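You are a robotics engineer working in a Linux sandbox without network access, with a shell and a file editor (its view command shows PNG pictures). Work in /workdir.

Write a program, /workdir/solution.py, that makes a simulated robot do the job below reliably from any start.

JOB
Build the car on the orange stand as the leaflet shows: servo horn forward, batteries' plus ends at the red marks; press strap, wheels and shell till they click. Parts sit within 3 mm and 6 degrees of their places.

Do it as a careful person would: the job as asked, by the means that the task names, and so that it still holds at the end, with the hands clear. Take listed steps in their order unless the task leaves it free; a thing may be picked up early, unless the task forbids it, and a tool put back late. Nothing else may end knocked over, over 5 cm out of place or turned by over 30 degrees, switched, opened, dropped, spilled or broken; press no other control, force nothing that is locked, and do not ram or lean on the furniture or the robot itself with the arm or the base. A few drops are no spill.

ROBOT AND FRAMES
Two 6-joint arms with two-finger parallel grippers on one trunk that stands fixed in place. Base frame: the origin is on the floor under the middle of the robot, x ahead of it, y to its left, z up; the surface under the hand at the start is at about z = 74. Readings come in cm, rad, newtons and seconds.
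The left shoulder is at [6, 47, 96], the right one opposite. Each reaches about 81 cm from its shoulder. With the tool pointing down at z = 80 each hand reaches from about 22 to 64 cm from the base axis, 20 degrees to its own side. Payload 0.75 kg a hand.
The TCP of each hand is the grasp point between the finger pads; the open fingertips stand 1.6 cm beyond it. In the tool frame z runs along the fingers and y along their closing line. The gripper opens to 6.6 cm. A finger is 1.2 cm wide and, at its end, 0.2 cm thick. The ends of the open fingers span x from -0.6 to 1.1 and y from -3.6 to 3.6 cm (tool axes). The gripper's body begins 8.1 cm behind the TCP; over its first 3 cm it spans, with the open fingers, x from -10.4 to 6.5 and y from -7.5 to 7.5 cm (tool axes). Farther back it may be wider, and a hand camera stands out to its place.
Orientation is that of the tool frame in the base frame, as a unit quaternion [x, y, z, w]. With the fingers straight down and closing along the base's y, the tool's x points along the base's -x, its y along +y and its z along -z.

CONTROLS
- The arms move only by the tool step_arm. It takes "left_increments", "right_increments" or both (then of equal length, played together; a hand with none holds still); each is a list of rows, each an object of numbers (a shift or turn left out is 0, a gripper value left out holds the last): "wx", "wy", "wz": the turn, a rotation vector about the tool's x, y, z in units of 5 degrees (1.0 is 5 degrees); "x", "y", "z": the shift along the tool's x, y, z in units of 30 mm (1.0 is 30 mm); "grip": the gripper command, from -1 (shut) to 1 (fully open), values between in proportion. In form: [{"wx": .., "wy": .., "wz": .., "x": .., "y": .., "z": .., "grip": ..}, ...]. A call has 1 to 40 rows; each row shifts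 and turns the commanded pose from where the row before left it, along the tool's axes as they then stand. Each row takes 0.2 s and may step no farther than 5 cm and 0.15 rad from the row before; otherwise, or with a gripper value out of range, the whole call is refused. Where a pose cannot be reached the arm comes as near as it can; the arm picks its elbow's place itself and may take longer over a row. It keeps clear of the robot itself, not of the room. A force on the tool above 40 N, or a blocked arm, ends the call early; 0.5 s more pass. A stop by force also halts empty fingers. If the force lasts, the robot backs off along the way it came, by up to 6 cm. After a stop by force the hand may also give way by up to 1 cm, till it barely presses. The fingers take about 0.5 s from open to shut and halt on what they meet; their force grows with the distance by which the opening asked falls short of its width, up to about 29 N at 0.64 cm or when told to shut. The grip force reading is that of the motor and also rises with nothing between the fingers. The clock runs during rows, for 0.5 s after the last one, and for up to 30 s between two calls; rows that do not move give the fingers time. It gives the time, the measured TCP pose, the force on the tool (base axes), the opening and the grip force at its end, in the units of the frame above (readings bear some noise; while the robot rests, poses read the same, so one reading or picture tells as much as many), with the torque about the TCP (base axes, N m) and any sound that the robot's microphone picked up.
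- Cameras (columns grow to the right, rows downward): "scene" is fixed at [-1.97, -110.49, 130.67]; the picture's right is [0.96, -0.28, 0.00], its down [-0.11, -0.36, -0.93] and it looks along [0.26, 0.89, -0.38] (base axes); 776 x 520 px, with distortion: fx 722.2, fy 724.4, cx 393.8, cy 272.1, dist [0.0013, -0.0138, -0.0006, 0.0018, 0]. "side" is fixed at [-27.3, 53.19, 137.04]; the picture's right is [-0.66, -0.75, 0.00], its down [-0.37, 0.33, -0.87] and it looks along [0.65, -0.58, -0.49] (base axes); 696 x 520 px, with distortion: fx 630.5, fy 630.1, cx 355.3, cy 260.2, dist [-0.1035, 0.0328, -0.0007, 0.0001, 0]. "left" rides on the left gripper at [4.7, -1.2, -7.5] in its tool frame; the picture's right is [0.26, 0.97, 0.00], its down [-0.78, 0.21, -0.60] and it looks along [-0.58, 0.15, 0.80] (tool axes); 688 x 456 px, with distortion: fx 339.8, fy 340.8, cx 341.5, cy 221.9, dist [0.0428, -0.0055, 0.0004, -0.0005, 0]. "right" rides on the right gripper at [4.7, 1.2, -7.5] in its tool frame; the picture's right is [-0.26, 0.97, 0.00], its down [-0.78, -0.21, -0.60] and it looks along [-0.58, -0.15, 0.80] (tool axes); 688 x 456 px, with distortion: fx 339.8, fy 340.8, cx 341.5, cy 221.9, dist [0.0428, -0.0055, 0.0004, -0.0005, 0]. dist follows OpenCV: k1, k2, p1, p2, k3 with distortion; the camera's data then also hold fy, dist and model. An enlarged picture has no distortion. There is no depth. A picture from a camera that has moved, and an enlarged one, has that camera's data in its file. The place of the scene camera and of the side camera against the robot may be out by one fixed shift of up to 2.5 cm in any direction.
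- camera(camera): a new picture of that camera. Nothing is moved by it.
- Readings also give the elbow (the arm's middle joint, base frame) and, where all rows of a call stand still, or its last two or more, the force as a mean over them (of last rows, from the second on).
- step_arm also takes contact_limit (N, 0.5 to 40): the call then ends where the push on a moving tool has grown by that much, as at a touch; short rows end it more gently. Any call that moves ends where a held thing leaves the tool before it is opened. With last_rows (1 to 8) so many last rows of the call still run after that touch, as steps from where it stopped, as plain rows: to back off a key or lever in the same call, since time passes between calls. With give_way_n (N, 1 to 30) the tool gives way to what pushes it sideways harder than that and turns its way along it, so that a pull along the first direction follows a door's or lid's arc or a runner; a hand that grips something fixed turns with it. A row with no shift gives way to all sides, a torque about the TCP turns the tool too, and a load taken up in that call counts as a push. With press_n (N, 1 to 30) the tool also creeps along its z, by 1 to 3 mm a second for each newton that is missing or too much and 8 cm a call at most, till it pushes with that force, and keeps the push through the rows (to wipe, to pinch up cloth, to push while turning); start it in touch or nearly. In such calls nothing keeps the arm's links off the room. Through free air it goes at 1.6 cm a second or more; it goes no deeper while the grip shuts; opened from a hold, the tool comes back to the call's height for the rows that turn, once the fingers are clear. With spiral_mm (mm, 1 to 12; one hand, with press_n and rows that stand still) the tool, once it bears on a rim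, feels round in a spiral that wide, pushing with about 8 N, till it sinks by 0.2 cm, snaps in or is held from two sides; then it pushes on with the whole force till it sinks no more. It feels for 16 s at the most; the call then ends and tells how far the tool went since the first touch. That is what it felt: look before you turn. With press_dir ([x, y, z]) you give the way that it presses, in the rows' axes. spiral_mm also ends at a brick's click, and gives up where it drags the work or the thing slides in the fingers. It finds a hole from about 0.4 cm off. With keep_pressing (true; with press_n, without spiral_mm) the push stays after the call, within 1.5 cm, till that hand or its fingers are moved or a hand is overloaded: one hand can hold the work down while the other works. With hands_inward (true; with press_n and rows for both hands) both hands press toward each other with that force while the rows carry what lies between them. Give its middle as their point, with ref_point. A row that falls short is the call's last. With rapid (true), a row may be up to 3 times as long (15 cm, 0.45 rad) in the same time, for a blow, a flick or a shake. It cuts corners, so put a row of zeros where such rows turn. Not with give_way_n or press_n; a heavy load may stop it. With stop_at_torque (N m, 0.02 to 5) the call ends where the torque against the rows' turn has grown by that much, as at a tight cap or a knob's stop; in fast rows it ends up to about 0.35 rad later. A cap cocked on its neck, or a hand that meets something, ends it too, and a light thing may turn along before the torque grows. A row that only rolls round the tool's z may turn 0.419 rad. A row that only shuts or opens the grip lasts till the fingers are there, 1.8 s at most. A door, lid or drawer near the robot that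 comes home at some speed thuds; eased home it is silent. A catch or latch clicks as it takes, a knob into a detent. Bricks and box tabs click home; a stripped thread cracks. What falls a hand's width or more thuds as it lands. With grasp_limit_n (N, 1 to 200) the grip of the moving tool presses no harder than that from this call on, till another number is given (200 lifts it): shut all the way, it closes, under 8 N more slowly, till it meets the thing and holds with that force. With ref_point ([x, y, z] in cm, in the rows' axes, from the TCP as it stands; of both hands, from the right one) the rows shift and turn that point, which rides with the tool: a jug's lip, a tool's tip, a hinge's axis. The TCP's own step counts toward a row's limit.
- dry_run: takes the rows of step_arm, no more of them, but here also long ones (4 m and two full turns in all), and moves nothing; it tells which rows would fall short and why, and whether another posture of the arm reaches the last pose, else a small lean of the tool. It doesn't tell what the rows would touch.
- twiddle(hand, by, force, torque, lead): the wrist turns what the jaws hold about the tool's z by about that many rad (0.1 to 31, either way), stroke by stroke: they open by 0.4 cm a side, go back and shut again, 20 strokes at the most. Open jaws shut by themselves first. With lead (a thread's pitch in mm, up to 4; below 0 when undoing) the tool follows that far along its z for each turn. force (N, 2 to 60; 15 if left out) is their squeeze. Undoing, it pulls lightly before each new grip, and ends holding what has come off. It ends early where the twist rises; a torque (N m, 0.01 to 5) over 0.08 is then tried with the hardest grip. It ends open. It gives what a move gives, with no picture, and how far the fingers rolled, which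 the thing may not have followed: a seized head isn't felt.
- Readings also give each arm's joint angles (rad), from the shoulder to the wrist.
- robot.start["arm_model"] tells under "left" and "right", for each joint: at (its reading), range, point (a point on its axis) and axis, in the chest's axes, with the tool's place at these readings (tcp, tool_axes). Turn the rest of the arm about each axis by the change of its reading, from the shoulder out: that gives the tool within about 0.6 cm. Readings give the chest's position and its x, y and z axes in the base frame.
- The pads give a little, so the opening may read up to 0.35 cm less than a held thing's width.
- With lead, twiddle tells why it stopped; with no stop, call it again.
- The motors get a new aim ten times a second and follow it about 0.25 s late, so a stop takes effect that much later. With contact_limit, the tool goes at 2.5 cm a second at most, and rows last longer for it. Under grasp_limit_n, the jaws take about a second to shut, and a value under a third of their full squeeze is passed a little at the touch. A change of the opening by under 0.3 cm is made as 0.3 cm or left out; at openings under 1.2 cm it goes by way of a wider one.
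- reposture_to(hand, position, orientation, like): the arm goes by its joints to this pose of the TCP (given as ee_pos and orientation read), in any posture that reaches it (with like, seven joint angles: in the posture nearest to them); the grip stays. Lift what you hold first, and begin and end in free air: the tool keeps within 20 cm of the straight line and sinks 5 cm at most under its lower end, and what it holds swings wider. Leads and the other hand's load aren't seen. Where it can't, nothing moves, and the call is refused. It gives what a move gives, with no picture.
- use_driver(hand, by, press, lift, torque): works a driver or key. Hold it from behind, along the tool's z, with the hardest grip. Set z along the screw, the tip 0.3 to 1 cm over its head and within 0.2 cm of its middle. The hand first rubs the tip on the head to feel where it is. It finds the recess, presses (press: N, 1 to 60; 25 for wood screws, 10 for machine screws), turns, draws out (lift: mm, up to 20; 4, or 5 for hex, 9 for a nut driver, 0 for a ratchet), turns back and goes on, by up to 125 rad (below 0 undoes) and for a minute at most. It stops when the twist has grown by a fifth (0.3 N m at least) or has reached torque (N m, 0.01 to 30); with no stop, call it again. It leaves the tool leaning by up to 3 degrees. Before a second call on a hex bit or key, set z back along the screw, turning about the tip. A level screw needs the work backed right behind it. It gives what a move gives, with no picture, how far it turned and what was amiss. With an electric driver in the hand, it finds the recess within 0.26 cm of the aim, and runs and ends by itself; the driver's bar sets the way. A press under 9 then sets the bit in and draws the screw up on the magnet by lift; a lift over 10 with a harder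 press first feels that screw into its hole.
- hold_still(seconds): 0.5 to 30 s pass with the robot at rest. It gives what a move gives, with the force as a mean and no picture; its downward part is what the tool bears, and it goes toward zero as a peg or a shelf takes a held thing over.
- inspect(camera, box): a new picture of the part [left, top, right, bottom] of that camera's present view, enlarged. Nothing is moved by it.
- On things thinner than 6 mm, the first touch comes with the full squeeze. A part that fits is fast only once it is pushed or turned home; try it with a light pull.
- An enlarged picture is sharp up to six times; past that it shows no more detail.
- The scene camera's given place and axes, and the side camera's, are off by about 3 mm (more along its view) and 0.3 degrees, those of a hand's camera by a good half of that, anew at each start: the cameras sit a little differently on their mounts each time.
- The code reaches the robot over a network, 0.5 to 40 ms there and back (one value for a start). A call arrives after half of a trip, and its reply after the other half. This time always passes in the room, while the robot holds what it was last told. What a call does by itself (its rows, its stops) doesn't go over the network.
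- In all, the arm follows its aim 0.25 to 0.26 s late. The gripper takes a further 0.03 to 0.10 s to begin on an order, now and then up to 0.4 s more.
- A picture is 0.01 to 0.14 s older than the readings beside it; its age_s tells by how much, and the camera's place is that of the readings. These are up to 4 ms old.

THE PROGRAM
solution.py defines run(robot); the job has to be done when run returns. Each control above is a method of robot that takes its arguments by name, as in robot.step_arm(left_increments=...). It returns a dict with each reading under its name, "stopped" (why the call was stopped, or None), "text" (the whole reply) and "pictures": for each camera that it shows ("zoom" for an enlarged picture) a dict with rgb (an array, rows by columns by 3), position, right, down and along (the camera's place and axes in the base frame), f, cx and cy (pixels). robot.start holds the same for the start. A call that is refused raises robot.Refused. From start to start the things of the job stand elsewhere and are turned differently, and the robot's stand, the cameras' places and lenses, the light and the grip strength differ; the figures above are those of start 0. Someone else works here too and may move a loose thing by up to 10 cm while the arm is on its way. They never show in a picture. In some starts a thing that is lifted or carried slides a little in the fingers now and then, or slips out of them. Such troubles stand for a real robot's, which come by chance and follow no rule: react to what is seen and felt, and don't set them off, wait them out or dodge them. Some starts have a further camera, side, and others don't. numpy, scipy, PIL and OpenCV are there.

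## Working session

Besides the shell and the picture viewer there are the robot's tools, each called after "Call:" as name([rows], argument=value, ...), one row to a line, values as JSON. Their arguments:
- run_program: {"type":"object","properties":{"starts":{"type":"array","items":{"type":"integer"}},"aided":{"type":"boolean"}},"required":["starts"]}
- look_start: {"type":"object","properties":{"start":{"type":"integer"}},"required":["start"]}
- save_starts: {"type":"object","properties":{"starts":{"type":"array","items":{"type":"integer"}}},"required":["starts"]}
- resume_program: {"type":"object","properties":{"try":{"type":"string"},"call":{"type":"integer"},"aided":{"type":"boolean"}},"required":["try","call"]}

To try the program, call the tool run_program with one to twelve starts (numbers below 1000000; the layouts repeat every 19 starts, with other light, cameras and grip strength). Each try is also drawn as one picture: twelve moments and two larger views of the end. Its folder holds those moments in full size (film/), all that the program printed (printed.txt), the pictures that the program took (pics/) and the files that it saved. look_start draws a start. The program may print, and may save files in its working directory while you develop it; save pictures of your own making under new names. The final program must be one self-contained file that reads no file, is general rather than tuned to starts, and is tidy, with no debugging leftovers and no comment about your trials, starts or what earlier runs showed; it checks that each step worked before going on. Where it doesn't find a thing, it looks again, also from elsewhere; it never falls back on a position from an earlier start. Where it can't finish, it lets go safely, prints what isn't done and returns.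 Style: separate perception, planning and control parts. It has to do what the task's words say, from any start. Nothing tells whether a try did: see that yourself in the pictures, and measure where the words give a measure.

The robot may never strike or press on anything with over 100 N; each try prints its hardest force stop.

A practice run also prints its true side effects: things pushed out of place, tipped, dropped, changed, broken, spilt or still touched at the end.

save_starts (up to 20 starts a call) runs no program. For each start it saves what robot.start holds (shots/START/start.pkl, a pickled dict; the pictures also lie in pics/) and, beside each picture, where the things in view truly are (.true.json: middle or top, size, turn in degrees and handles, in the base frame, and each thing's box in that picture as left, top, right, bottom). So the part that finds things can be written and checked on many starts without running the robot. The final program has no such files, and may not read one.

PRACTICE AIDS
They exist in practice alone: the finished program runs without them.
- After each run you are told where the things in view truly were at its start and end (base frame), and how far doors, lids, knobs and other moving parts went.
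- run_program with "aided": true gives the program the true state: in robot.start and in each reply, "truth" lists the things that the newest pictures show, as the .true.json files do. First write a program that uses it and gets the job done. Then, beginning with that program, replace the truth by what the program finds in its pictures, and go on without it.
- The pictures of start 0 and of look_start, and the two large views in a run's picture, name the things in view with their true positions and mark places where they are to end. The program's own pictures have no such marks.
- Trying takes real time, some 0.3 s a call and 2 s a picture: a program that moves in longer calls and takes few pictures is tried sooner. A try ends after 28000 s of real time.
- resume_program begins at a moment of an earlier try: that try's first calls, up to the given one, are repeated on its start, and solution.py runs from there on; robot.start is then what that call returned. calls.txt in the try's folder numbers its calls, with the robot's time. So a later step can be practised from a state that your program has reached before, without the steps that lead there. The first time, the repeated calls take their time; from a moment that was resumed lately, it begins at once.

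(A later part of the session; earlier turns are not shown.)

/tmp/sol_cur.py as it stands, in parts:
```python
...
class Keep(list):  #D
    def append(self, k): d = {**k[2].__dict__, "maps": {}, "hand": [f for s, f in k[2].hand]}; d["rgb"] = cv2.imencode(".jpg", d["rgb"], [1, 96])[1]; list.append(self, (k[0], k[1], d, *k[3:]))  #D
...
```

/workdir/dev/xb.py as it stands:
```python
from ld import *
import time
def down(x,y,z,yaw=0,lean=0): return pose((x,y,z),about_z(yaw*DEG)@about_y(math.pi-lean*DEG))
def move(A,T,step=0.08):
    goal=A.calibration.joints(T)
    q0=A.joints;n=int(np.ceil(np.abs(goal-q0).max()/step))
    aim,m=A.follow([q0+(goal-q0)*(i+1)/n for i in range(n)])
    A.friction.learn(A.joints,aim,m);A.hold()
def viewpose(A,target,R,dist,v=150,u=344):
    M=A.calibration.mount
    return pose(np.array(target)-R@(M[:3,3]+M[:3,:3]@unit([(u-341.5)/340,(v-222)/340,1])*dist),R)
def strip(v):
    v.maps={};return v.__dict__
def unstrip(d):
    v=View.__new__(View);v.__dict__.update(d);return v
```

```bash
cd /workdir; sed -n 1860,2360p solution.py
```

```text
                    return True
        self.arm.hold()
        return False

    def within(self, tolerance):
        return (np.abs(self.error @ self.goal[:3, :3]) < tolerance).all()


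class Hands:
    """Both arms. One works while the other is parked."""

    def __init__(self, robot, scene):
        self.arms = self.right, self.left = Arm(robot, "right"), Arm(robot, "left")
        self.scene = scene
        self.active = None

    @property
    def other(self):
        return self.left if self.active is self.right else self.right

    def use(self, arm):
        if self.active is not arm:
            if self.active is not None:
                self.park()
                arm.read(self.active.reply)
            self.active = arm
            arm.sync()

    def park(self):
        self.travel(self.active, pointing_down((30, self.active.sign * 46, TABLE_Z + 23)))

    def get_free(self):
        """Lifts the working hand a little if it is low or close to something."""
        arm = self.active
        if arm.tool[2, 3] < TABLE_Z + CHASSIS_HEIGHT + 4 or hand_room(arm.tool, arm.opening, self.scene.obstacles(*self.scene.parts)) < 0:
            arm.slide(raised_pose(arm, arm.tool, 2.5))

    def travel(self, arm, goal, load=None, opening=None):
        """Goes to a tool pose round everything known; `load` is the part in the hand."""
        self.use(arm)
        points = hand_points(max(arm.opening, opening or 0))
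        if load is not None:
            points = np.vstack([points, carry(load.held, load.kind.shape.corners[::3])])
        path = route(arm, arm.tool, goal, points, self.scene.obstacles(load), load is not None)
        if path is None:
            raise Setback("there is no clear way for the hand")
        arm.follow(path, opening=opening)

    def look_at(self, arm, spot, unlike=None):
        """A view of the spot from some way off; None if the arm cannot get one."""
        tool = vantage(arm, np.asarray(spot, float), self.scene.obstacles(), unlike)
        if tool is None:
            return None
        self.travel(arm, tool, opening=FULL_OPENING)
        view = arm.look()[0]
        self.scene.note_base(self.right.calibration.base, self.left.calibration.base)
        return view


# ======================================================================================
# Control: looking about
# ======================================================================================

class Unseen(Setback):
    """A part does not show in the hand as it should."""


class Lost(Setback):
    """A part is not where it was thought to be."""

    def __init__(self, part):
        super().__init__(f"the {part.kind.name} is not where it was")
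        self.part = part


class Scout:
    """Takes the hand cameras to where they can fill in the scene."""
    LOOKS = 12

    def __init__(self, hands):
        self.hands, self.scene = hands, hands.scene
        self.chance = np.random.default_rng(0)

    def survey(self):
        hands, scene = self.hands, self.scene
        for arm in hands.arms:
            arm.sync()
        for arm in hands.arms:
            arm.look()
            arm.follow(between(arm.joints, arm.calibration.joints(pointing_down((33, arm.sign * 34, TABLE_Z + 24)))))
            self.measure_fingers(arm)
        hands.active = hands.left
        views = self.find_stand(hands.right) + self.find_stand(hands.left)
        foot = pose((*scene.stand[:2, 3], TABLE_Z))
        scene.fixtures = [(WALL, foot), (CLUTTER, foot), (LEAFLET, find_leaflet(views, scene.stand))]
        for view in views[::-1]:
            scene.note_mat(view)
            scene.note_racks(view)
        self.search(*KINDS)
        front = hands.look_at(hands.active, carry(scene.stand, (-14, 4, -CHASSIS_HEIGHT)))
        if front is not None:
            scene.note_mat(front)

    @staticmethod
    def measure_fingers(arm):
        tips = [carry(arm.tool, list(itertools.product((-1.4, 1.1), sided(side, 3, 4.2), (-1.8, 0.4)))) for side in (-1, 1)]
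        zooms = arm.look(*tips)[1:]
        for view in zooms:
            view.frame, view.hand = arm.calibration.mount, []
        mount, score = find_fingers(zooms, arm.opening)
        if score > 0.5:
            arm.calibration.mount = mount

    def find_stand(self, arm):
        """Finds the stand or, if the other arm has, makes this arm's count of the grid's squares agree with it."""
        views, scene = [], self.scene
        spot = None if scene.stand is None else scene.stand[:3, 3]
        for y in (-16, -29, -4, 8, 21):
            if spot is None:
                self.hands.travel(arm, pointing_down((34, y, TABLE_Z + 24), lean=8 * DEG))
                views += arm.look()
                spot = next(iter(blobs(views[-1], "orange", TABLE_Z + 0.5, (6, 200), [])), None)
        for ahead, aside in ((-2, 5), (-2, 12), (-5, 0), (1, 8), (-5, 16)) if spot is not None else ():
            scene.fixtures = [(LEAFLET_ZONE, pose((*spot[:2], TABLE_Z)))]
            wide = self.hands.look_at(arm, (spot[0] + ahead, spot[1] + arm.sign * aside, TABLE_Z + 3))
            spots = [] if wide is None else blobs(wide, "orange", TABLE_Z + 0.5, (3, 200), [])
            if not spots:
                continue
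            views.append(wide)
            spot = np.mean([other for other in spots if np.linalg.norm(other - spots[0]) < 12], axis=0)
            rough = recognise([wide], STAND, np.r_[spot[:2], TABLE_Z], [pose(CHASSIS_HEIGHT * Z)], [], finalists=4).frame
            prior = stiffness((1, 1, 0.03), np.array([0.1, 0.1, 3]) * DEG)
            seen = Sighting([arm.zoom(wide, carry(rough, STAND.corners))], STAND, rough, prior, [], 0.2)
            if seen.beats(0.55, 0.5, 0.5):
                scene.stand = seen.frame if scene.stand is None else scene.stand
                shift = GRID * np.round((scene.stand - seen.frame)[:3, 3] / GRID)
                arm.calibration.origin += shift
                for view in views:
                    view.reframe(pose(shift))
                return views
        raise Setback("the stand is not to be seen")

    @staticmethod
    def enlarge(arm, wide, kind, middle, extra=0.0):
        reach = 1.5 * kind.shape.radius * np.array([1, 1, 0.5]) + extra
        return arm.zoom(wide, middle + reach * np.vstack([np.eye(3), -np.eye(3)]))

    def notice(self, arm, wide, kinds):
        """Adds to the scene the parts of these kinds that a view shows lying flat."""
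        scene = self.scene
        scene.note_mat(wide)
        scene.note_racks(wide)
        for kind in kinds:
            ready = kind not in (BATTERIES, WHEELS) or scene.has_racks(kind)
            for spot in scene.spots(wide, kind)[:6] if ready and scene.missing(kind) else ():
                if scene.missing(kind) and not hidden(wide, spot[None], scene.shapes(), 0.3)[0]:
                    scene.parts += filter(None, [scene.identify(self.enlarge(arm, wide, kind, scene.floor(spot) + Z), kind, spot)])

    def notice_askew(self, arm, wide, kind):
        """Looks from a second side at what else in a view may be a part of this kind."""
        scene = self.scene
        spots = scene.spots_on_chassis(wide, kind)[:2] + scene.spots(wide, kind)[:2]
        for spot, first in [(spot, self.enlarge(arm, wide, kind, spot, 1.0)) for spot in spots]:
            for arm in (self.hands.active, self.hands.other) if scene.missing(kind) else ():
                second = self.hands.look_at(arm, spot, first)
                if second is not None:
                    scene.parts += filter(None, [scene.identify_askew([first, self.enlarge(arm, second, kind, spot, 1.0)], kind, spot)])
                    break

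    def search(self, *kinds):
        """Looks where most is still unseen until all parts of these kinds are found, first where one was lost."""
        hands, scene, hint = self.hands, self.scene, self.scene.last_seen.get(kinds[0])
        centre, spread = (carry(scene.stand, (-4, 6, 0)), 24) if hint is None else (hint, 10)
        odds = scene.vacant() / (1 + (np.linalg.norm((scene.cells - centre)[..., :2], axis=-1) / spread) ** 2) ** 2
        odds *= 0.2 + 0.8 * cv2.dilate(scene.bare.astype(np.uint8), np.ones((21, 21), np.uint8))
        for look in range(self.LOOKS):
            if not any(scene.missing(kind) for kind in kinds):
                return
            scores = cv2.blur(odds, (41, 21)) * np.where(scene.cells[..., 1] * hands.active.sign > -6, 1, 0.6)
            cell = np.unravel_index((scores * self.chance.uniform(0.9, 1, scores.shape)).argmax(), scores.shape)
            spot = hint if hint is not None and not look else scene.cells[cell]
            arm = hands.active if spot[1] * hands.active.sign > -6 else hands.other
            wide = hands.look_at(arm, spot)
            odds *= 1 - 0.7 * np.exp(-(np.linalg.norm(scene.cells - spot, axis=-1) / 8) ** 2)
            if wide is not None:
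                self.notice(arm, wide, kinds)
                odds[scene.in_sight(wide)] *= 0.05
                if hint is not None and scene.missing(kinds[0]):
                    self.notice_askew(arm, wide, kinds[0])

    def sight_again(self, arm, part):
        wide = arm.look()[0]
        self.scene.note_mat(wide)
        return self.scene.identify(self.enlarge(arm, wide, part.kind, part.middle), part.kind, part.middle, part)

    def check_source(self, move):
        """Looks at the part from just above it, and if need be from one side too, and sets the move right by it."""
        arm, part, above = move.arm, move.part, move.arm.tool
        found = self.sight_again(arm, part)
        aside = None if found else side_glance(arm, self.scene.obstacles())
        if aside is not None:
            self.hands.travel(arm, aside)
            found = self.sight_again(arm, part)
            self.hands.travel(arm, above)
        if found is None and not part.confirmed:
            raise Lost(part)
        if found is not None:
            part.frame, part.propped, part.views = found.frame, found.propped, found.views
        source = part.kind.twin_near(part.frame, move.source)
        change, move.source = difference(source, move.source), source
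        if np.linalg.norm(change[:3]) > 1.0 or np.linalg.norm(change[3:]) > 12 * DEG:
            part.barred, self.scene.last_seen[part.kind] = [], part.middle
            raise Setback(f"the {part.kind.name} has moved")

    def check_hold(self, move):
        """Measures how the part lies in the hand, and returns the views."""
        arm, part = move.arm, move.part
        if not arm.holds(move.grip):
            raise Setback(f"the {part.kind.name} has left the hand")
        wide = arm.look()[0]
        tool = wide.frame @ inverse(arm.calibration.mount)
        fellows = [other.frame for other in self.scene.parts if other.kind is part.kind and other is not part]
        wide.hand = [(finger_mask(move.grip.width), tool)] + [(part.kind.backdrop, frame) for frame in fellows]
        zoom = arm.zoom(wide, carry(tool @ part.held, 1.5 * part.kind.shape.corners))
        seen = find_held(zoom, part, tool)
        if seen.edges < 0.45:
            raise Unseen(f"the {part.kind.name} is not to be seen in the hand")
        part.frame = spokes_up_front([zoom], seen.frame, [], seen.frame) if part.kind is WHEELS else seen.frame
        part.held = inverse(tool) @ part.frame
        if part.frame is not seen.frame:
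            raise Setback("the wheel is the wrong way round in the hand")
        return [wide, zoom]

    def sight_seats(self, arm, parts):
        """Sights parts near their seats from here and from one side. Each view is set right by the stand in it."""
        scene, looks = self.scene, []
        for tool in (None, side_glance(arm, scene.obstacles())):
            if tool is not None:
                self.hands.travel(arm, tool)
            views = arm.look(*[carry(part.frame, 1.5 * part.kind.shape.corners) for part in parts])
            looks.append((scene.note_stand(views[:2]), views[1:]))
        for stand, zooms in looks:
            for zoom in zooms:
                zoom.reframe(scene.stand @ inverse(stand))
        sightings = {part: scene.find_near([zooms[k] for _, zooms in looks], part) for k, part in enumerate(parts)}
        return sightings


# ======================================================================================
# Control: the job
# ======================================================================================

class Builder:
    ATTEMPTS = 14
    PUSHES = 8, 11, 14, 17, 20, 24
    FEELERS = 0.08 * np.array([[(0, 0), (0, 0), (1, 0), (-1, 0)], [(0, 0), (0, 1), (0, -1), (0, 0)],
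                               [(0, 0), (1, 1), (-1, -1), (1, -1)], [(0, 0), (-1, 1), (2, 0), (-2, 0)]])

    def __init__(self, robot):
        self.scene = Scene()
        self.hands = Hands(robot, self.scene)
        self.scout = Scout(self.hands)
        self.move = None

    def build(self):
        """Works at the first step that is not done, until none is left."""
        self.scout.survey()
        attempts, setback = dict.fromkeys(STEPS, 0), None
        while self.scene.undone():
            step = self.scene.undone()[0]
            attempts[step] += 1
            if attempts[step] > self.ATTEMPTS:
                raise Setback(f"{step.title}: {setback or 'it does not sit right'}")
            try:
                if setback is not None:
                    self.recover(setback)
                setback = None
                if self.move is None and not self.scene.loose(step.kind):
                    self.scout.search(step.kind)
                if step in self.scene.undone():
                    self.advance(step)
            except Setback as trouble:
                print(f"Setback at the {step.title}: {trouble}")
                setback = trouble

    def advance(self, step):
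        """Makes one move towards a step, or goes on with the one that is under way."""
        if self.move is None:
            move = plan_move(self.scene, step, self.hands.arms, self.hands.active)
            if move is None:
                for part in self.scene.loose(step.kind):
                    part.barred = []
                    if not (part.propped and part.kind is WHEELS):
                        self.scene.forget(part)
                raise Setback(f"no {step.kind.name} can be reached")
            self.pick(move)
        if self.move.step is None:
            self.set_down(self.move)
        else:
            self.fit(self.move)

    def recover(self, setback):
        """Gets the hand free after a setback. A part that is gone is sought; one that gives trouble twice is laid down."""
        arm, move = self.hands.active, self.move
        arm.sync()
        lost = setback.part if isinstance(setback, Lost) else None
        if move is not None and arm.holds(move.grip):
            move.mishaps += 1
            if move.mishaps > 1:
                self.give_up(move)
        elif move is not None:
            lost, self.move = move.part, None
            lost.frame, lost.held = arm.tool @ lost.held, None
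        self.hands.get_free()
        if lost in self.scene.parts:
            self.scene.forget(lost)
            self.scout.search(lost.kind)
            if isinstance(setback, Lost):
                self.scene.note_sought(lost)

    def give_up(self, move):
        """Turns a move into one that lays the part down again."""
        target = plan_put_down(self.scene, move)
        move.target = move.landing = move.source if target is None else target
        move.step = move.second = None

    # ---- taking a part and putting it down

    def pick(self, move):
        arm, part, grip = move.arm, move.part, move.grip
        part.barred.append(move.source @ grip.frame)
        self.hands.travel(arm, hover_pose(arm, part.barred[-1], self.scene.obstacles()), opening=FULL_OPENING)
        self.scout.check_source(move)
        tool = move.source @ grip.frame
        opening = widest_opening(tool, grip, self.scene.obstacles(part))
        if hand_room(tool @ pose(-2.3 * Z), FULL_OPENING, self.scene.obstacles(part)) < 0.3:
            arm.set_opening(opening)
        arm.slide(tool @ pose(-2.3 * Z), opening)
        approach = Approach(arm, tool, -tool[:3, 2])
        part.views, part.confirmed = [], False
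        approach.rehearse(1.2)
        for tries_left in (2, 1, 0):
            if not approach.settle(np.array([0.15, min(0.12, (opening - grip.width) / 3), 0.1]) + 0.02 * (2 - tries_left)):
                if approach.gap > 0.4 or not (tries_left or approach.within(0.3)):
                    raise Setback(f"the fingers do not get round the {part.kind.name}")
                if tries_left:
                    continue
            arm.set_opening(0)
            if not arm.holds(grip):
                arm.set_opening(opening)
                raise Setback(f"the fingers missed the {part.kind.name}")
            if approach.gap > -0.14 or not tries_left:
                break
            arm.set_opening(opening)
        offset = difference(inverse(arm.tool) @ move.source, inverse(grip.frame)) * (1, 0, 1, 0, 1, 0)
        part.held, part.barred, self.move = nudged(inverse(grip.frame), offset), [], move
        arm.slide(raised_pose(arm, move.first.away(arm.tool, 2.2), 0))

    def let_go(self, move, clear):
        arm, part = move.arm, move.part
        part.frame, part.held, self.move = move.landing, None, None
        arm.set_opening(max(arm.opening + 0.33, widest_opening(arm.tool, move.grip, self.scene.obstacles(part), LET_GO, part.kind.berth)))
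        arm.slide(raised_pose(arm, clear, 0))
        arm.set_opening(FULL_OPENING)

    def set_down(self, move):
        """Lays the part on the mat. Where it has far to topple, or is not to be seen in the hand, it is then sought anew."""
        arm, part, doubtful = move.arm, move.part, move.part.kind.misfit(move.target, move.landing) > 3
        self.hands.travel(arm, raised_pose(arm, move.target @ inverse(part.held), 2.3), part)
        try:
            self.scout.check_hold(move)
        except Unseen:
            doubtful = True
        approach = Approach(arm, move.target @ inverse(part.held), Z)
        approach.rehearse(1.2)
        approach.settle(0.2)
        part.propped = part.propped and part.kind.misfit(move.target, move.source) < 0.6
        self.let_go(move, shifted(arm.tool, 3 * Z) if move.second is None else move.second.away(arm.tool, 3))
        if doubtful:
            self.scene.forget(part)
            self.scout.search(part.kind)

    # ---- fitting a part

    def fit(self, move):
        arm, part, step, kind = move.arm, move.part, move.step, move.part.kind
        entry = self.scene.stand[:3, :3] @ step.entry
        hover = shifted(move.target @ inverse(part.held), (kind.lead + 0.45) * entry)
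        self.hands.travel(arm, raised_pose(arm, hover, 1.5), part)
        for failures, feelers in enumerate(self.FEELERS):
            arm.slide(shifted(move.target @ inverse(part.held), (kind.lead + 0.45) * entry))
            stand = self.scene.note_stand(self.scout.check_hold(move))
            move.target = kind.twin_near(stand @ step.release, move.target)
            approach = Approach(arm, move.target @ inverse(part.held), entry)
            if hand_room(approach.goal, move.grip.width, self.scene.obstacles(part)) < kind.berth - 0.14 or strain(arm, approach.goal) == np.inf:
                break
            arm.heard = ""
            self.guarded(move, approach.rehearse, kind.lead + 0.1)
            if self.peck(move, approach, feelers) if kind.poise is None else self.lay_in(move, approach, 0.06 * failures):
                self.let_go(move, shifted(arm.tool, 3 * Z))
                return self.confirm(arm, part, step)
            approach.stroke(kind.lead + 1.2, kind.lead + 0.5)
        move.mishaps += 1
        raise Setback(f"the {kind.name} does not go in")

    @staticmethod
    def guarded(move, action, *arguments):
        """A stop by force only cuts the action short, as long as the part is still held."""
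        try:
            action(*arguments)
        except Interrupted:
            if not move.arm.holds(move.grip):
                raise
            move.arm.sync()

    def peck(self, move, approach, feelers):
        """Pecks round the seat until the part is in its mouth, and takes it home. False if it would not go."""
        arm, kind, entry = move.arm, move.part.kind, approach.back
        sideways = np.array([self.scene.stand[:3, 0], np.cross(entry, self.scene.stand[:3, 0])])
        for feeler in feelers:
            self.guarded(move, approach.rehearse, kind.lead + 0.1)
            self.guarded(move, approach.stroke, kind.lead + 1.2, kind.mouth / 3, feeler @ sideways)
            self.guarded(move, arm.push, -5 * entry)
            for force in self.PUSHES if kind.clicks else ():
                if approach.gap < kind.mouth and not arm.clicked:
                    self.guarded(move, arm.push, -force * entry)
            arm.hold()
            if arm.clicked or approach.gap < kind.mouth and (not kind.clicks or self.is_fast(move, approach)):
                return True
        return False

    def is_fast(self, move, approach):
        """Tries with a light pull whether a part that gave no click holds all the same."""
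        deepest = approach.gap
        self.guarded(move, move.arm.stroke, shifted(move.arm.tool, 0.7 * approach.back))
        move.arm.hold()
        return approach.gap < min(deepest, 0.15) + 0.15

    @staticmethod
    def lay_in(move, approach, leeway):
        """Lowers a tilted part into its bay and eases its low end against the stop there. False if it did not get there,
        or if the hand strayed meanwhile; the next push then leans against that."""
        arm, heel = move.arm, -unit(move.target[:3, 0] * (1, 1, 0))
        axes = np.c_[heel, np.cross(Z, heel), Z]
        for _ in range(2):
            if not approach.settle((0.1, 0.1, 0.15), 4):
                continue
            for force, reach in ((3, 0.38), (5, 0.38), (7, 0.12)):
                if (np.abs(approach.error @ axes)[:2] < (reach, 0.25)).all():
                    arm.push(force * unit(heel - np.clip(move.strayed, -0.5, 0.5)))
            arm.hold()
            along, across, above = approach.error @ axes
            if 0.03 < along < 0.38 and abs(across) < 0.12 + leeway / 2 and -0.14 - leeway < above < 0.26:
                return True
            if along < 0.45:
                move.strayed += axes @ np.clip((0, across, above - 0.05), -0.25, 0.25)
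        return False

    def confirm(self, arm, part, step):
        """Unless it has clicked, looks at the part just fitted and at its fellows. One that is not right counts as loose."""
        scene, kind = self.scene, part.kind
        part.step, part.frame, part.propped = step, scene.stand @ step.seat, True
        if arm.clicked:
            return
        fellows = [other for other in scene.parts if other.kind is kind and other.step and not kind.clicks and other is not part]
        for other, seen in self.scout.sight_seats(arm, [part] + fellows).items():
            if seen.visible < 0.15:
                continue
            if not seen.beats(0.5, 0.2, 0.15):
                scene.forget(other)
            elif kind.misfit(seen.frame, other.frame) > kind.play:
                other.step, other.frame = None, seen.frame

    def withdraw(self):
        """Lays down whatever is in the hand, and gets the hands clear."""
        for attempt in range(5) if self.hands.active is not None else ():
            with contextlib.suppress(Setback):
                if attempt:
                    self.hands.active.sync()
                    self.hands.get_free()
                if self.move is not None and self.move.arm.holds(self.move.grip):
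                    self.give_up(self.move)
                    self.set_down(self.move)
                self.hands.park()
                return


def run(robot):
    builder = Builder(robot)
    try:
        builder.build()
    except (Setback, robot.Refused) as trouble:
        print("Stopped:", trouble)
    finally:
        builder.withdraw()
    undone = [step.title for step in builder.scene.undone()]
    print("Not done: " + ", ".join(undone) if undone else "The car is built.")
```

```bash
cd /workdir; sed -n 1,110p runs/058_start204/calls.txt | cut -c1-150 | awk '{printf "%s | ", $0; if (NR%3==0) print ""}'; ls runs/058_start204/pics | grep png | head -70 | tr '\n' ' '
```

```text
1 0.8 s reposture_to | 2 1.5 s reposture_to | 3 1.5 s camera | 
4 5.3 s step_arm | 5 5.4 s camera | 6 5.5 s inspect | 
7 5.5 s inspect | 8 5.7 s camera | 9 9.2 s step_arm | 
10 9.2 s camera | 11 9.3 s inspect | 12 9.3 s inspect | 
13 12.3 s step_arm | 14 13.0 s reposture_to | 15 16.9 s step_arm | 
16 16.9 s camera | 17 19.7 s step_arm | 18 19.7 s camera | 
19 20.2 s inspect | 20 27.1 s step_arm | 21 27.8 s reposture_to | 
22 35.6 s step_arm | 23 35.6 s camera | 24 36.2 s inspect | 
25 39.4 s step_arm | 26 39.5 s camera | 27 39.9 s inspect | 
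28 40.2 s inspect | 29 42.2 s inspect | 30 45.9 s step_arm | 
31 45.9 s camera | 32 46.1 s inspect | 33 46.5 s inspect | 
34 46.9 s inspect | 35 47.2 s inspect | 36 52.6 s step_arm | 
37 52.6 s camera | 38 52.9 s inspect | 39 53.2 s inspect | 
40 57.3 s step_arm | 41 57.3 s camera | 42 65.4 s step_arm | 
43 66.1 s reposture_to | 44 70.6 s step_arm | 45 70.6 s camera | 
46 70.9 s inspect | 47 75.5 s step_arm | 48 75.5 s camera | 
49 85.9 s step_arm | 50 88.8 s step_arm | 51 88.8 s camera | 
52 88.9 s inspect | 53 91.1 s reposture_to | 54 93.2 s step_arm | 
55 106.3 s step_arm | 56 107.0 s reposture_to | 57 115.5 s step_arm | 
58 115.6 s camera | 59 115.7 s inspect | 60 118.1 s reposture_to | 
61 120.2 s step_arm | 62 130.2 s step_arm | 63 130.9 s step_arm | 
64 131.6 s reposture_to | 65 139.5 s step_arm | 66 139.5 s camera | 
67 139.6 s inspect | 68 142.0 s reposture_to | 69 144.3 s step_arm | 
70 153.3 s step_arm | 71 153.3 s camera | 72 153.4 s inspect | 
73 156.0 s reposture_to | 74 158.2 s step_arm | 75 162.2 s step_arm | 
76 162.2 s camera | 77 162.3 s inspect | 78 166.0 s step_arm | 
79 167.3 s step_arm | 80 169.6 s step_arm | 81 170.9 s step_arm | 
82 173.3 s step_arm | 83 174.1 s step_arm | 84 175.0 s step_arm | 
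85 177.2 s step_arm | 86 182.4 s step_arm | 87 184.5 s step_arm | 
88 184.5 s camera | 89 184.6 s inspect | 90 186.6 s step_arm | 
91 188.7 s step_arm | 92 190.1 s step_arm | 93 192.4 s step_arm | 
94 193.9 s step_arm | 95 196.2 s step_arm | 96 197.6 s step_arm | 
97 199.9 s step_arm | 98 201.2 s step_arm | 99 203.3 s step_arm | 
100 204.1 s step_arm | 101 205.4 s step_arm | 102 207.7 s step_arm | 
103 209.2 s step_arm | 104 211.6 s step_arm | 105 213.1 s step_arm | 
106 215.0 s step_arm | 107 216.6 s step_arm | 108 218.9 s step_arm | 
109 219.6 s step_arm | 110 221.1 s step_arm | 000_left.png 000_right.png 000_scene.png 000_side.png 003_right.png 006_right.png 007_zoom.png 008_zoom.png 009_left.png 011_left.png 012_zoom.png 013_zoom.png 018_right.png 021_right.png 022_zoom.png 028_left.png 029_zoom.png 031_left.png 032_zoom.png 033_zoom.png 034_zoom.png 037_left.png 038_zoom.png 039_zoom.png 040_zoom.png 041_zoom.png 045_left.png 046_zoom.png 047_zoom.png 049_left.png 055_right.png 056_zoom.png 058_right.png 062_right.png 063_zoom.png 072_left.png 073_zoom.png 082_right.png 083_zoom.png 088_right.png 089_zoom.png 094_right.png 095_zoom.png 108_right.png 109_zoom.png 136_right.png 137_zoom.png 165_right.png 166_zoom.png 169_right.png 170_zoom.png 175_left.png 176_zoom.png 187_left.png 188_zoom.png 201_right.png 202_zoom.png 216_right.png 217_zoom.png 235_left.png 236_zoom.png 248_left.png 249_zoom.png 262_right.png 263_zoom.png 276_right.png 277_zoom.png 290_right.png 291_zoom.png 293_right.png 
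```

Call:
run_program(starts=[205,206,207,208])

```text
start 205: the program ran to its end; ended at 1106 s after 616 calls; force stops 0; side effects: none; picture: runs/059_start205/film.png
truly, at the start (base frame, cm): club motor middle [26.8, 20.1, 74.8], turned -81.0 degrees; steering servo middle [29.4, -0.8, 74.9], turned 119.0 degrees; race battery middle [43.5, -24.6, 74.9], turned 90.0 degrees; race battery middle [43.5, -28.8, 74.9], turned 90.0 degrees; race battery middle [43.5, -33.0, 74.9], turned 90.0 degrees; race battery middle [43.5, -37.2, 74.9], turned 90.0 degrees; motor strap middle [37.3, -1.7, 74.6], turned -47.0 degrees; race wheel middle [29.5, -24.7, 75.6], turned 0.0 degrees; race wheel middle [29.5, -29.3, 75.6], turned 0.0 degrees; race wheel middle [29.5, 9.3, 75.6], turned -180.0 degrees; race wheel middle [29.5, 4.7, 75.6], turned -180.0 degrees; blue body shell middle [36.2, 34.7, 75.9], turned -73.0 degrees; model car leaflet middle [56.4, -6.0, 88.3], turned -89.0 degrees
truly, at the end (base frame, cm): club motor middle [42.1, -10.0, 80.0], turned -180.0 degrees; steering servo middle [34.0, -10.0, 80.2], turned 90.0 degrees; race battery middle [37.7, -10.7, 79.8], turned 90.0 degrees; race battery middle [37.7, -8.0, 79.8], turned 90.0 degrees; race battery middle [37.8, -12.0, 79.8], turned -90.0 degrees; race battery middle [37.8, -9.3, 79.8], turned -90.0 degrees; motor strap middle [41.8, -10.0, 80.4], turned -90.0 degrees; race wheel middle [34.1, -13.0, 80.0], turned 0.0 degrees; race wheel middle [43.5, -13.0, 80.0], turned 0.0 degrees; race wheel middle [43.5, -7.0, 80.0], turned -180.0 degrees; race wheel middle [34.1, -7.0, 80.0], turned -180.0 degrees; blue body shell middle [38.7, -10.0, 81.1], turned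 89.0 degrees; white paint pot middle [53.8, -57.8, 76.2], turned -87.0 degrees; green paint pot middle [53.0, -63.0, 76.2], turned -85.0 degrees; red paint pot middle [58.5, -55.5, 76.2], turned -110.0 degrees; blue paint pot middle [59.2, -60.0, 76.2], turned -115.0 degrees
Setback at the battery in bay 1: the battery has moved
The car is built.

start 206: the program ran to its end; ended at 979 s after 556 calls; force stops 0; side effects: none; picture: runs/059_start206/film.png
truly, at the start (base frame, cm): club motor middle [39.8, -19.7, 74.8], turned -104.0 degrees; steering servo middle [36.3, -2.2, 74.9], turned 102.0 degrees; race battery middle [43.5, -24.6, 74.9], turned 90.0 degrees; race battery middle [43.5, -28.8, 74.9], turned 90.0 degrees; race battery middle [43.5, -33.0, 74.9], turned 90.0 degrees; race battery middle [43.5, -37.2, 74.9], turned 90.0 degrees; motor strap middle [39.9, 10.4, 74.6], turned 33.0 degrees; race wheel middle [29.5, -24.7, 75.6], turned 0.0 degrees; race wheel middle [29.5, -29.3, 75.6], turned 0.0 degrees; race wheel middle [29.5, 9.3, 75.6], turned 180.0 degrees; race wheel middle [29.5, 4.7, 75.6], turned 180.0 degrees; blue body shell middle [37.6, 24.3, 75.9], turned 156.0 degrees; model car leaflet middle [56.4, -10.0, 88.3], turned -90.0 degrees
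truly, at the end (base frame, cm): club motor middle [42.1, -10.0, 80.0], turned -180.0 degrees; steering servo middle [34.0, -10.0, 80.2], turned 90.0 degrees; race battery middle [37.8, -9.3, 79.8], turned -90.0 degrees; race battery middle [37.7, -7.9, 79.8], turned 90.0 degrees; race battery middle [37.7, -10.7, 79.8], turned 90.0 degrees; race battery middle [37.8, -12.1, 79.8], turned -90.0 degrees; motor strap middle [41.8, -10.0, 80.4], turned 90.0 degrees; race wheel middle [34.1, -13.0, 80.0], turned 0.0 degrees; race wheel middle [43.5, -13.0, 80.0], turned 0.0 degrees; race wheel middle [43.5, -7.0, 80.0], turned -180.0 degrees; race wheel middle [34.1, -7.0, 80.0], turned 180.0 degrees; blue body shell middle [38.7, -10.0, 81.1], turned 90.0 degrees; white paint pot middle [53.8, -57.8, 76.2], turned -87.0 degrees; green paint pot middle [53.0, -63.0, 76.2], turned -85.0 degrees; red paint pot middle [58.5, -55.5, 76.2], turned -110.0 degrees; blue paint pot middle [59.2, -60.0, 76.2], turned -115.0 degrees
The car is built.

start 207: the program ran to its end; ended at 52 s after 36 calls; force stops 0; side effects: none; picture: runs/059_start207/film.png
truly, at the start (base frame, cm): club motor middle [24.2, 6.7, 74.8], turned -21.0 degrees; steering servo middle [41.4, 18.4, 74.9], turned 35.0 degrees; race battery middle [43.5, -14.6, 74.9], turned 90.0 degrees; race battery middle [43.5, -18.8, 74.9], turned 90.0 degrees; race battery middle [43.5, -23.0, 74.9], turned 90.0 degrees; race battery middle [43.5, -27.2, 74.9], turned 90.0 degrees; motor strap middle [32.5, 10.1, 74.6], turned 79.0 degrees; race wheel middle [29.5, -14.7, 75.6], turned 0.0 degrees; race wheel middle [29.5, -19.3, 75.6], turned 0.0 degrees; race wheel middle [29.5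, 19.3, 75.6], turned 180.0 degrees; race wheel middle [29.5, 14.7, 75.6], turned 180.0 degrees; blue body shell middle [34.9, 35.1, 75.9], turned -122.0 degrees; model car leaflet middle [55.5, -2.4, 88.3], turned -88.0 degrees
truly, at the end (base frame, cm): club motor middle [24.2, 6.7, 74.8], turned -21.0 degrees; steering servo middle [41.4, 18.4, 74.9], turned 35.0 degrees; race battery middle [43.5, -14.6, 74.9], turned 90.0 degrees; race battery middle [43.5, -18.8, 74.9], turned 90.0 degrees; race battery middle [43.5, -23.0, 74.9], turned 90.0 degrees; race battery middle [43.5, -27.2, 74.9], turned 90.0 degrees; motor strap middle [32.5, 10.1, 74.6], turned 79.0 degrees; race wheel middle [29.5, -14.7, 75.6], turned 0.0 degrees; race wheel middle [29.5, -19.3, 75.6], turned 0.0 degrees; race wheel middle [29.5, 19.3, 75.6], turned 180.0 degrees; race wheel middle [29.5, 14.7, 75.6], turned 180.0 degrees; blue body shell middle [34.9, 35.1, 75.9], turned -122.0 degrees; white paint pot middle [53.8, -47.8, 76.2], turned -87.0 degrees; green paint pot middle [53.0, -53.0, 76.2], turned -85.0 degrees; junior prize cup middle [46.5, -67.5, 78.9], turned -81.0 degrees; red paint pot middle [58.5, -45.5, 76.2], turned -110.0 degrees
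Stopped: the stand is not to be seen
Not done: motor, motor strap, steering servo, battery in bay 1, battery in bay 3, battery in bay 2, battery in bay 4, front left wheel, rear left wheel, front right wheel, rear right wheel, body shell

start 208: the program ran to its end; ended at 924 s after 523 calls; force stops 0; side effects: none; picture: runs/059_start208/film.png
truly, at the start (base frame, cm): club motor middle [36.1, 15.0, 74.8], turned -174.0 degrees; steering servo middle [25.4, -8.8, 74.9], turned -99.0 degrees; race battery middle [43.5, -24.6, 74.9], turned 90.0 degrees; race battery middle [43.5, -28.8, 74.9], turned 90.0 degrees; race battery middle [43.5, -33.0, 74.9], turned 90.0 degrees; race battery middle [43.5, -37.2, 74.9], turned 90.0 degrees; motor strap middle [38.9, -0.4, 74.6], turned 154.0 degrees; race wheel middle [29.5, -24.7, 75.6], turned 0.0 degrees; race wheel middle [29.5, -29.3, 75.6], turned 0.0 degrees; race wheel middle [29.5, 9.3, 75.6], turned 180.0 degrees; race wheel middle [29.5, 4.7, 75.6], turned 180.0 degrees; blue body shell middle [46.7, 29.1, 75.9], turned -25.0 degrees; model car leaflet middle [56.2, -13.3, 88.3], turned -90.0 degrees
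truly, at the end (base frame, cm): club motor middle [42.1, -10.0, 80.0], turned -180.0 degrees; steering servo middle [34.0, -10.0, 80.2], turned 90.0 degrees; race battery middle [37.8, -9.3, 79.8], turned -90.0 degrees; race battery middle [37.7, -10.7, 79.8], turned 90.0 degrees; race battery middle [37.7, -7.9, 79.8], turned 90.0 degrees; race battery middle [37.8, -12.1, 79.8], turned -90.0 degrees; motor strap middle [41.8, -10.0, 80.4], turned 91.0 degrees; race wheel middle [34.1, -13.0, 80.0], turned 0.0 degrees; race wheel middle [43.5, -13.0, 80.0], turned 0.0 degrees; race wheel middle [43.5, -7.0, 80.0], turned -180.0 degrees; race wheel middle [34.1, -7.0, 80.0], turned 180.0 degrees; blue body shell middle [38.7, -10.0, 81.1], turned 90.0 degrees; white paint pot middle [53.8, -57.8, 76.2], turned -87.0 degrees; green paint pot middle [53.0, -63.0, 76.2], turned -85.0 degrees; red paint pot middle [58.5, -55.5, 76.2], turned -110.0 degrees; blue paint pot middle [59.2, -60.0, 76.2], turned -115.0 degrees
The car is built.
```

```bash
cd /workdir; ls runs/059_start207/pics | grep png | tr '\n' ' '; cat > dev/mont.py <<'E'
import sys,cv2,numpy as np
d=sys.argv[1];fs=sys.argv[2:];t=[]
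for f in fs:
    im=cv2.resize(cv2.imread(f'{d}/pics/{f}.png'),(516,342));cv2.putText(im,f,(5,20),0,0.7,(255,0,255),2);t.append(im)
while len(t)%3:t.append(0*t[0])
cv2.imwrite('/workdir/dev/s.png',np.vstack([np.hstack(t[i:i+3]) for i in range(0,len(t),3)]))
E
python dev/mont.py runs/059_start207 $(ls runs/059_start207/pics | grep png | sed 's/.png//' | tail -n +13 | head -12); ls dev; ls src; cat dev/x1.py | head -80
```

```text
000_left.png 000_right.png 000_scene.png 000_side.png 003_right.png 006_right.png 007_zoom.png 008_zoom.png 009_left.png 011_left.png 012_zoom.png 013_zoom.png 018_right.png 021_right.png 022_zoom.png 028_left.png 029_zoom.png 031_left.png 032_zoom.png 035_left.png 036_zoom.png 038_left.png 039_zoom.png 042_left.png __pycache__
ax.py
base.py
bd.py
build.py
c_chassis.py
c_fing.py
c_parts.py
c_parts2.py
calib.py
chassis.pkl
dl.py
dr.py
e.py
e1.py
ed.py
em.py
fingers.pkl
grid0.py
h1.py
h2.py
hs.py
hy.py
hy2.py
k.py
kp.py
ld.py
lst.py
m1.py
m_left.png
m_right.png
m_scene.png
mont.py
o1.py
o10.py
o2.py
o3.py
o4.py
o5.py
o6.py
o7.py
o8.py
o9.py
ortho.py
p1.py
p_motor.png
p_servo.png
p_shell.png
p_strap.png
parts3.pkl
pk.py
pl.out
pl.py
pl2.py
r
rm.py
rp.py
rt.py
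s.png
s2.png
sheet.py
show.py
sm.py
sol_033.py
sol_044.py
sol_053.py
src_ctx11
src_ctx13
src_ctx4
src_ctx5
src_ctx6
src_ctx7
src_ctx8
src_ctx9
survey3.pkl
sysid.py
sysid2.py
t1.py
t2.py
t3.py
t4.py
t5.py
t6.py
t7.py
tj.py
tr.py
un.py
vb.py
ws.py
x1.py
x2.py
x3.py
x4.py
x6.py
x7.py
x8.py
xb.py
00_head.py
10_const.py
15_shapes.py
16_models.py
17_kinds.py
20_camera.py
25_fit.py
27_find.py
28_scene.py
30_kinematics.py
35_plan.py
50_arm.py
60_job.py
from xb import *
import traceback,ld,zlib
def dump(scene):
    pickle.dump((list(KEEP),TRACE,scene.stand,scene.bare),open('keep.pkl','wb'))
    open('log.txt','w').write('\n'.join(LOG)+'\n')
WALL=[1300]
def run(robot):
    t=time.time();box=[]
    init=ld.Builder.__init__
    def wrapped(self,r): init(self,r);box.append(self)
    ld.Builder.__init__=wrapped
    class Spy:
        def __getattr__(self,name):
            f=getattr(real,name)
            if name!='camera': return f
            def g(**kw):
                r=f(**kw);LAST['truth']=r.get('truth');return r
            return g
    real,robot=robot,Spy()
    import signal
    def alarm(*a): raise TimeoutError('wall clock')
    try: signal.signal(signal.SIGALRM,alarm);signal.alarm(WALL[0])
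    except ValueError: note('no alarm')
    try: ld.run(robot)
    except Exception: note(traceback.format_exc());print(traceback.format_exc()[-300:])
    signal.alarm(0);dump(box[0].scene)
    print('time',round(time.time()-t),'sim',box[0].hands.active.reply['t'],'moves',sum(l.startswith('##') for l in LOG),'setbacks',sum(l.startswith('!!') for l in LOG),'MB',__import__('resource').getrusage(0).ru_maxrss//1024)
```

View /workdir/dev/s.png

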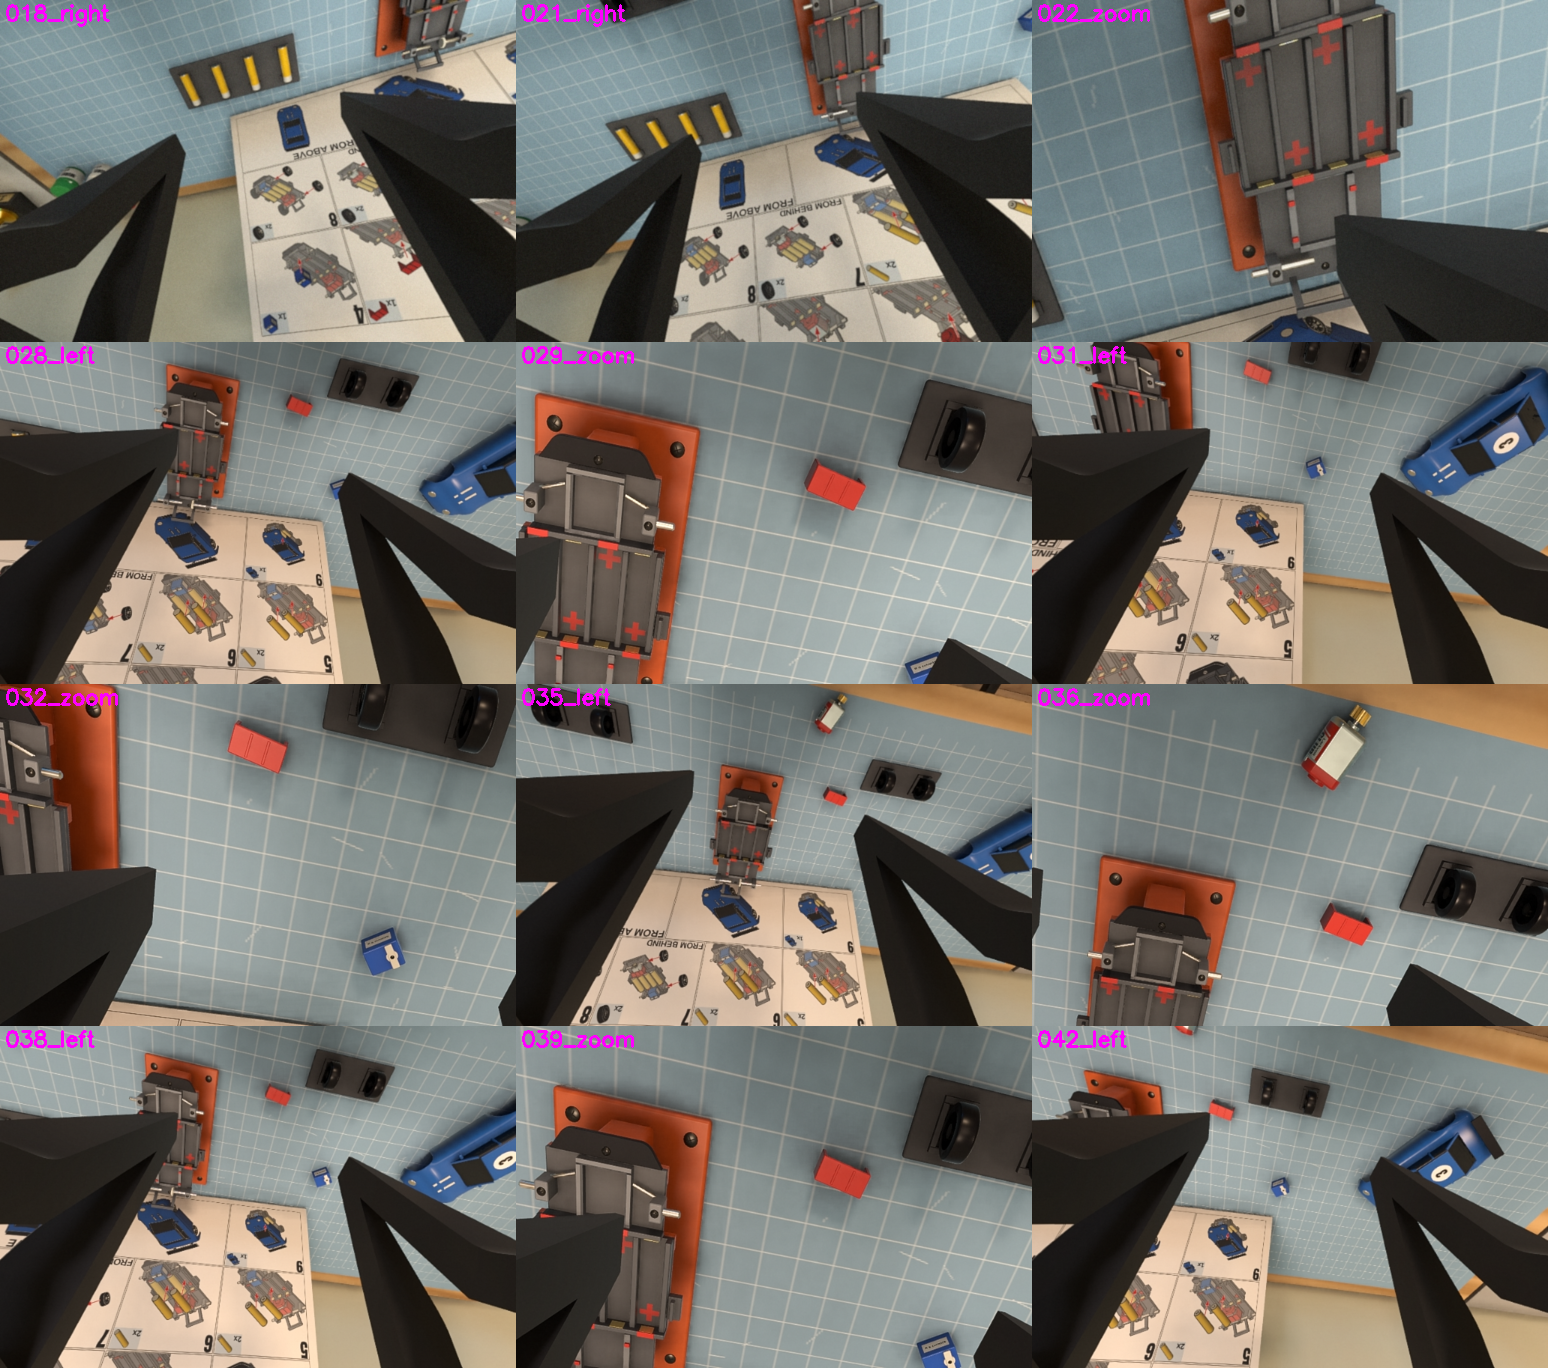

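```bash
cd /workdir/dev; cat ld.py; cat rp.py | head -60; cat r; cat ed.py; cat ../runs/059_start207/pics/028_left.json; sed -n 1,200p xb.py
```

```text
import glob,pickle,sys
_src=''.join(open(f).read() for f in sorted(glob.glob('/workdir/src/*.py')))
open('/tmp/sol_cur.py','w').write(_src)
exec(compile(_src,'/tmp/sol_cur.py','exec'))
np.set_printoptions(suppress=True,linewidth=220,precision=2)
"""offline: upright parts at random places"""
from pl import *
def sim(n,kind,rng,region):
    sc,arms=make(n);sc.base=pose((-0.7,0,-0.35));step=[s for s in STEPS if s.kind is kind][0]
    for s in STEPS[:STEPS.index(step)]:
        p=sc.loose(s.kind)[0];p.step=s;p.frame=sc.stand@s.seat
    part=sc.loose(kind)[0];S=sc.stand[:3,3]
    while True:
        x=rng.uniform(S[0]-16,S[0]-12) if region=='near' else rng.uniform(S[0]-16,S[0]+16);y=rng.uniform(S[1]-30,S[1]+45);yaw=rng.uniform(0,360)
        part.frame=flat_pose(x,y,74,yaw*DEG)@kind.rests[0];c=carry(part.frame,kind.shape.corners)
        if c[:,0].min()>S[0]-17.2 and room(c+0.01*Z,0,[])>-1 and room(c*(1,1,0)+75*Z,0.9,sc.obstacles(part))>-0.01 and room(c*(1,1,0)+(74.2)*Z,0.19,[(s,f) for s,f in sc.obstacles(part)])>0 and min(np.linalg.norm(part.middle[:2]-(6,s*47)) for s in(-1,1))<62: break
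    out=[];active=arms[0];t0=time.time()
    for k in range(5):
        m=plan_move(sc,step,arms,active)
        if m is None: out.append('NONE');break
        active=m.arm
        out.append('%s%s%.1f'%(m.arm.side[0].upper(),'' if m.step else '~',m.cost))
        if m.step: break
        part.frame=m.landing
    return '%s %d (%.1f %.1f %d) rel(%.1f %.1f) '%(kind.name,n,x,y,yaw,x-S[0],y-S[1])+' '.join(out)+' t%.0f'%(time.time()-t0)
if __name__=='__main__':
    rng=np.random.default_rng(int(sys.argv[3]))
    for i in range(int(sys.argv[2])):
        print(sim(int(rng.choice([0,3,6,7,9] if sys.argv[1]=='near' else range(19))),(MOTORS,STRAPS,SERVOS,SHELLS)[i%4],rng,sys.argv[1]),flush=True)
#!/bin/bash
cd /workdir/dev; PYTHONPATH=/workdir/dev:$PYTHONPATH timeout ${T:-300} python "$@"
def sub(path, old, new):
    path='/workdir/src/'+path+('' if path.endswith('.py') else '.py')
    s=open(path).read()
    assert s.count(old)==1, (path, s.count(old), old)
    open(path,'w').write(s.replace(old,new))
def cut(path, start, end, new):
    path='/workdir/src/'+path+('' if path.endswith('.py') else '.py')
    s=open(path).read()
    assert s.count(start)==1, (path, s.count(start), start)
    a=s.index(start);b=s.index(end,a+1) if end else len(s)
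    open(path,'w').write(s[:a]+new+s[b:])
{"position": [26.03, 3.59, 103.16], "right": [-0.2554, 0.9669, 0.0039], "down": [0.7772, 0.203, 0.5957], "along": [0.5751, 0.1552, -0.8033], "f": 339.8, "cx": 341.5, "cy": 221.9, "fy": 340.8, "dist": [0.0428, -0.0055, 0.0004, -0.0005, 0], "model": "radial", "age_s": 0.039}from ld import *
import time
def down(x,y,z,yaw=0,lean=0): return pose((x,y,z),about_z(yaw*DEG)@about_y(math.pi-lean*DEG))
def move(A,T,step=0.08):
    goal=A.calibration.joints(T)
    q0=A.joints;n=int(np.ceil(np.abs(goal-q0).max()/step))
    aim,m=A.follow([q0+(goal-q0)*(i+1)/n for i in range(n)])
    A.friction.learn(A.joints,aim,m);A.hold()
def viewpose(A,target,R,dist,v=150,u=344):
    M=A.calibration.mount
    return pose(np.array(target)-R@(M[:3,3]+M[:3,:3]@unit([(u-341.5)/340,(v-222)/340,1])*dist),R)
def strip(v):
    v.maps={};return v.__dict__
def unstrip(d):
    v=View.__new__(View);v.__dict__.update(d);return v
```

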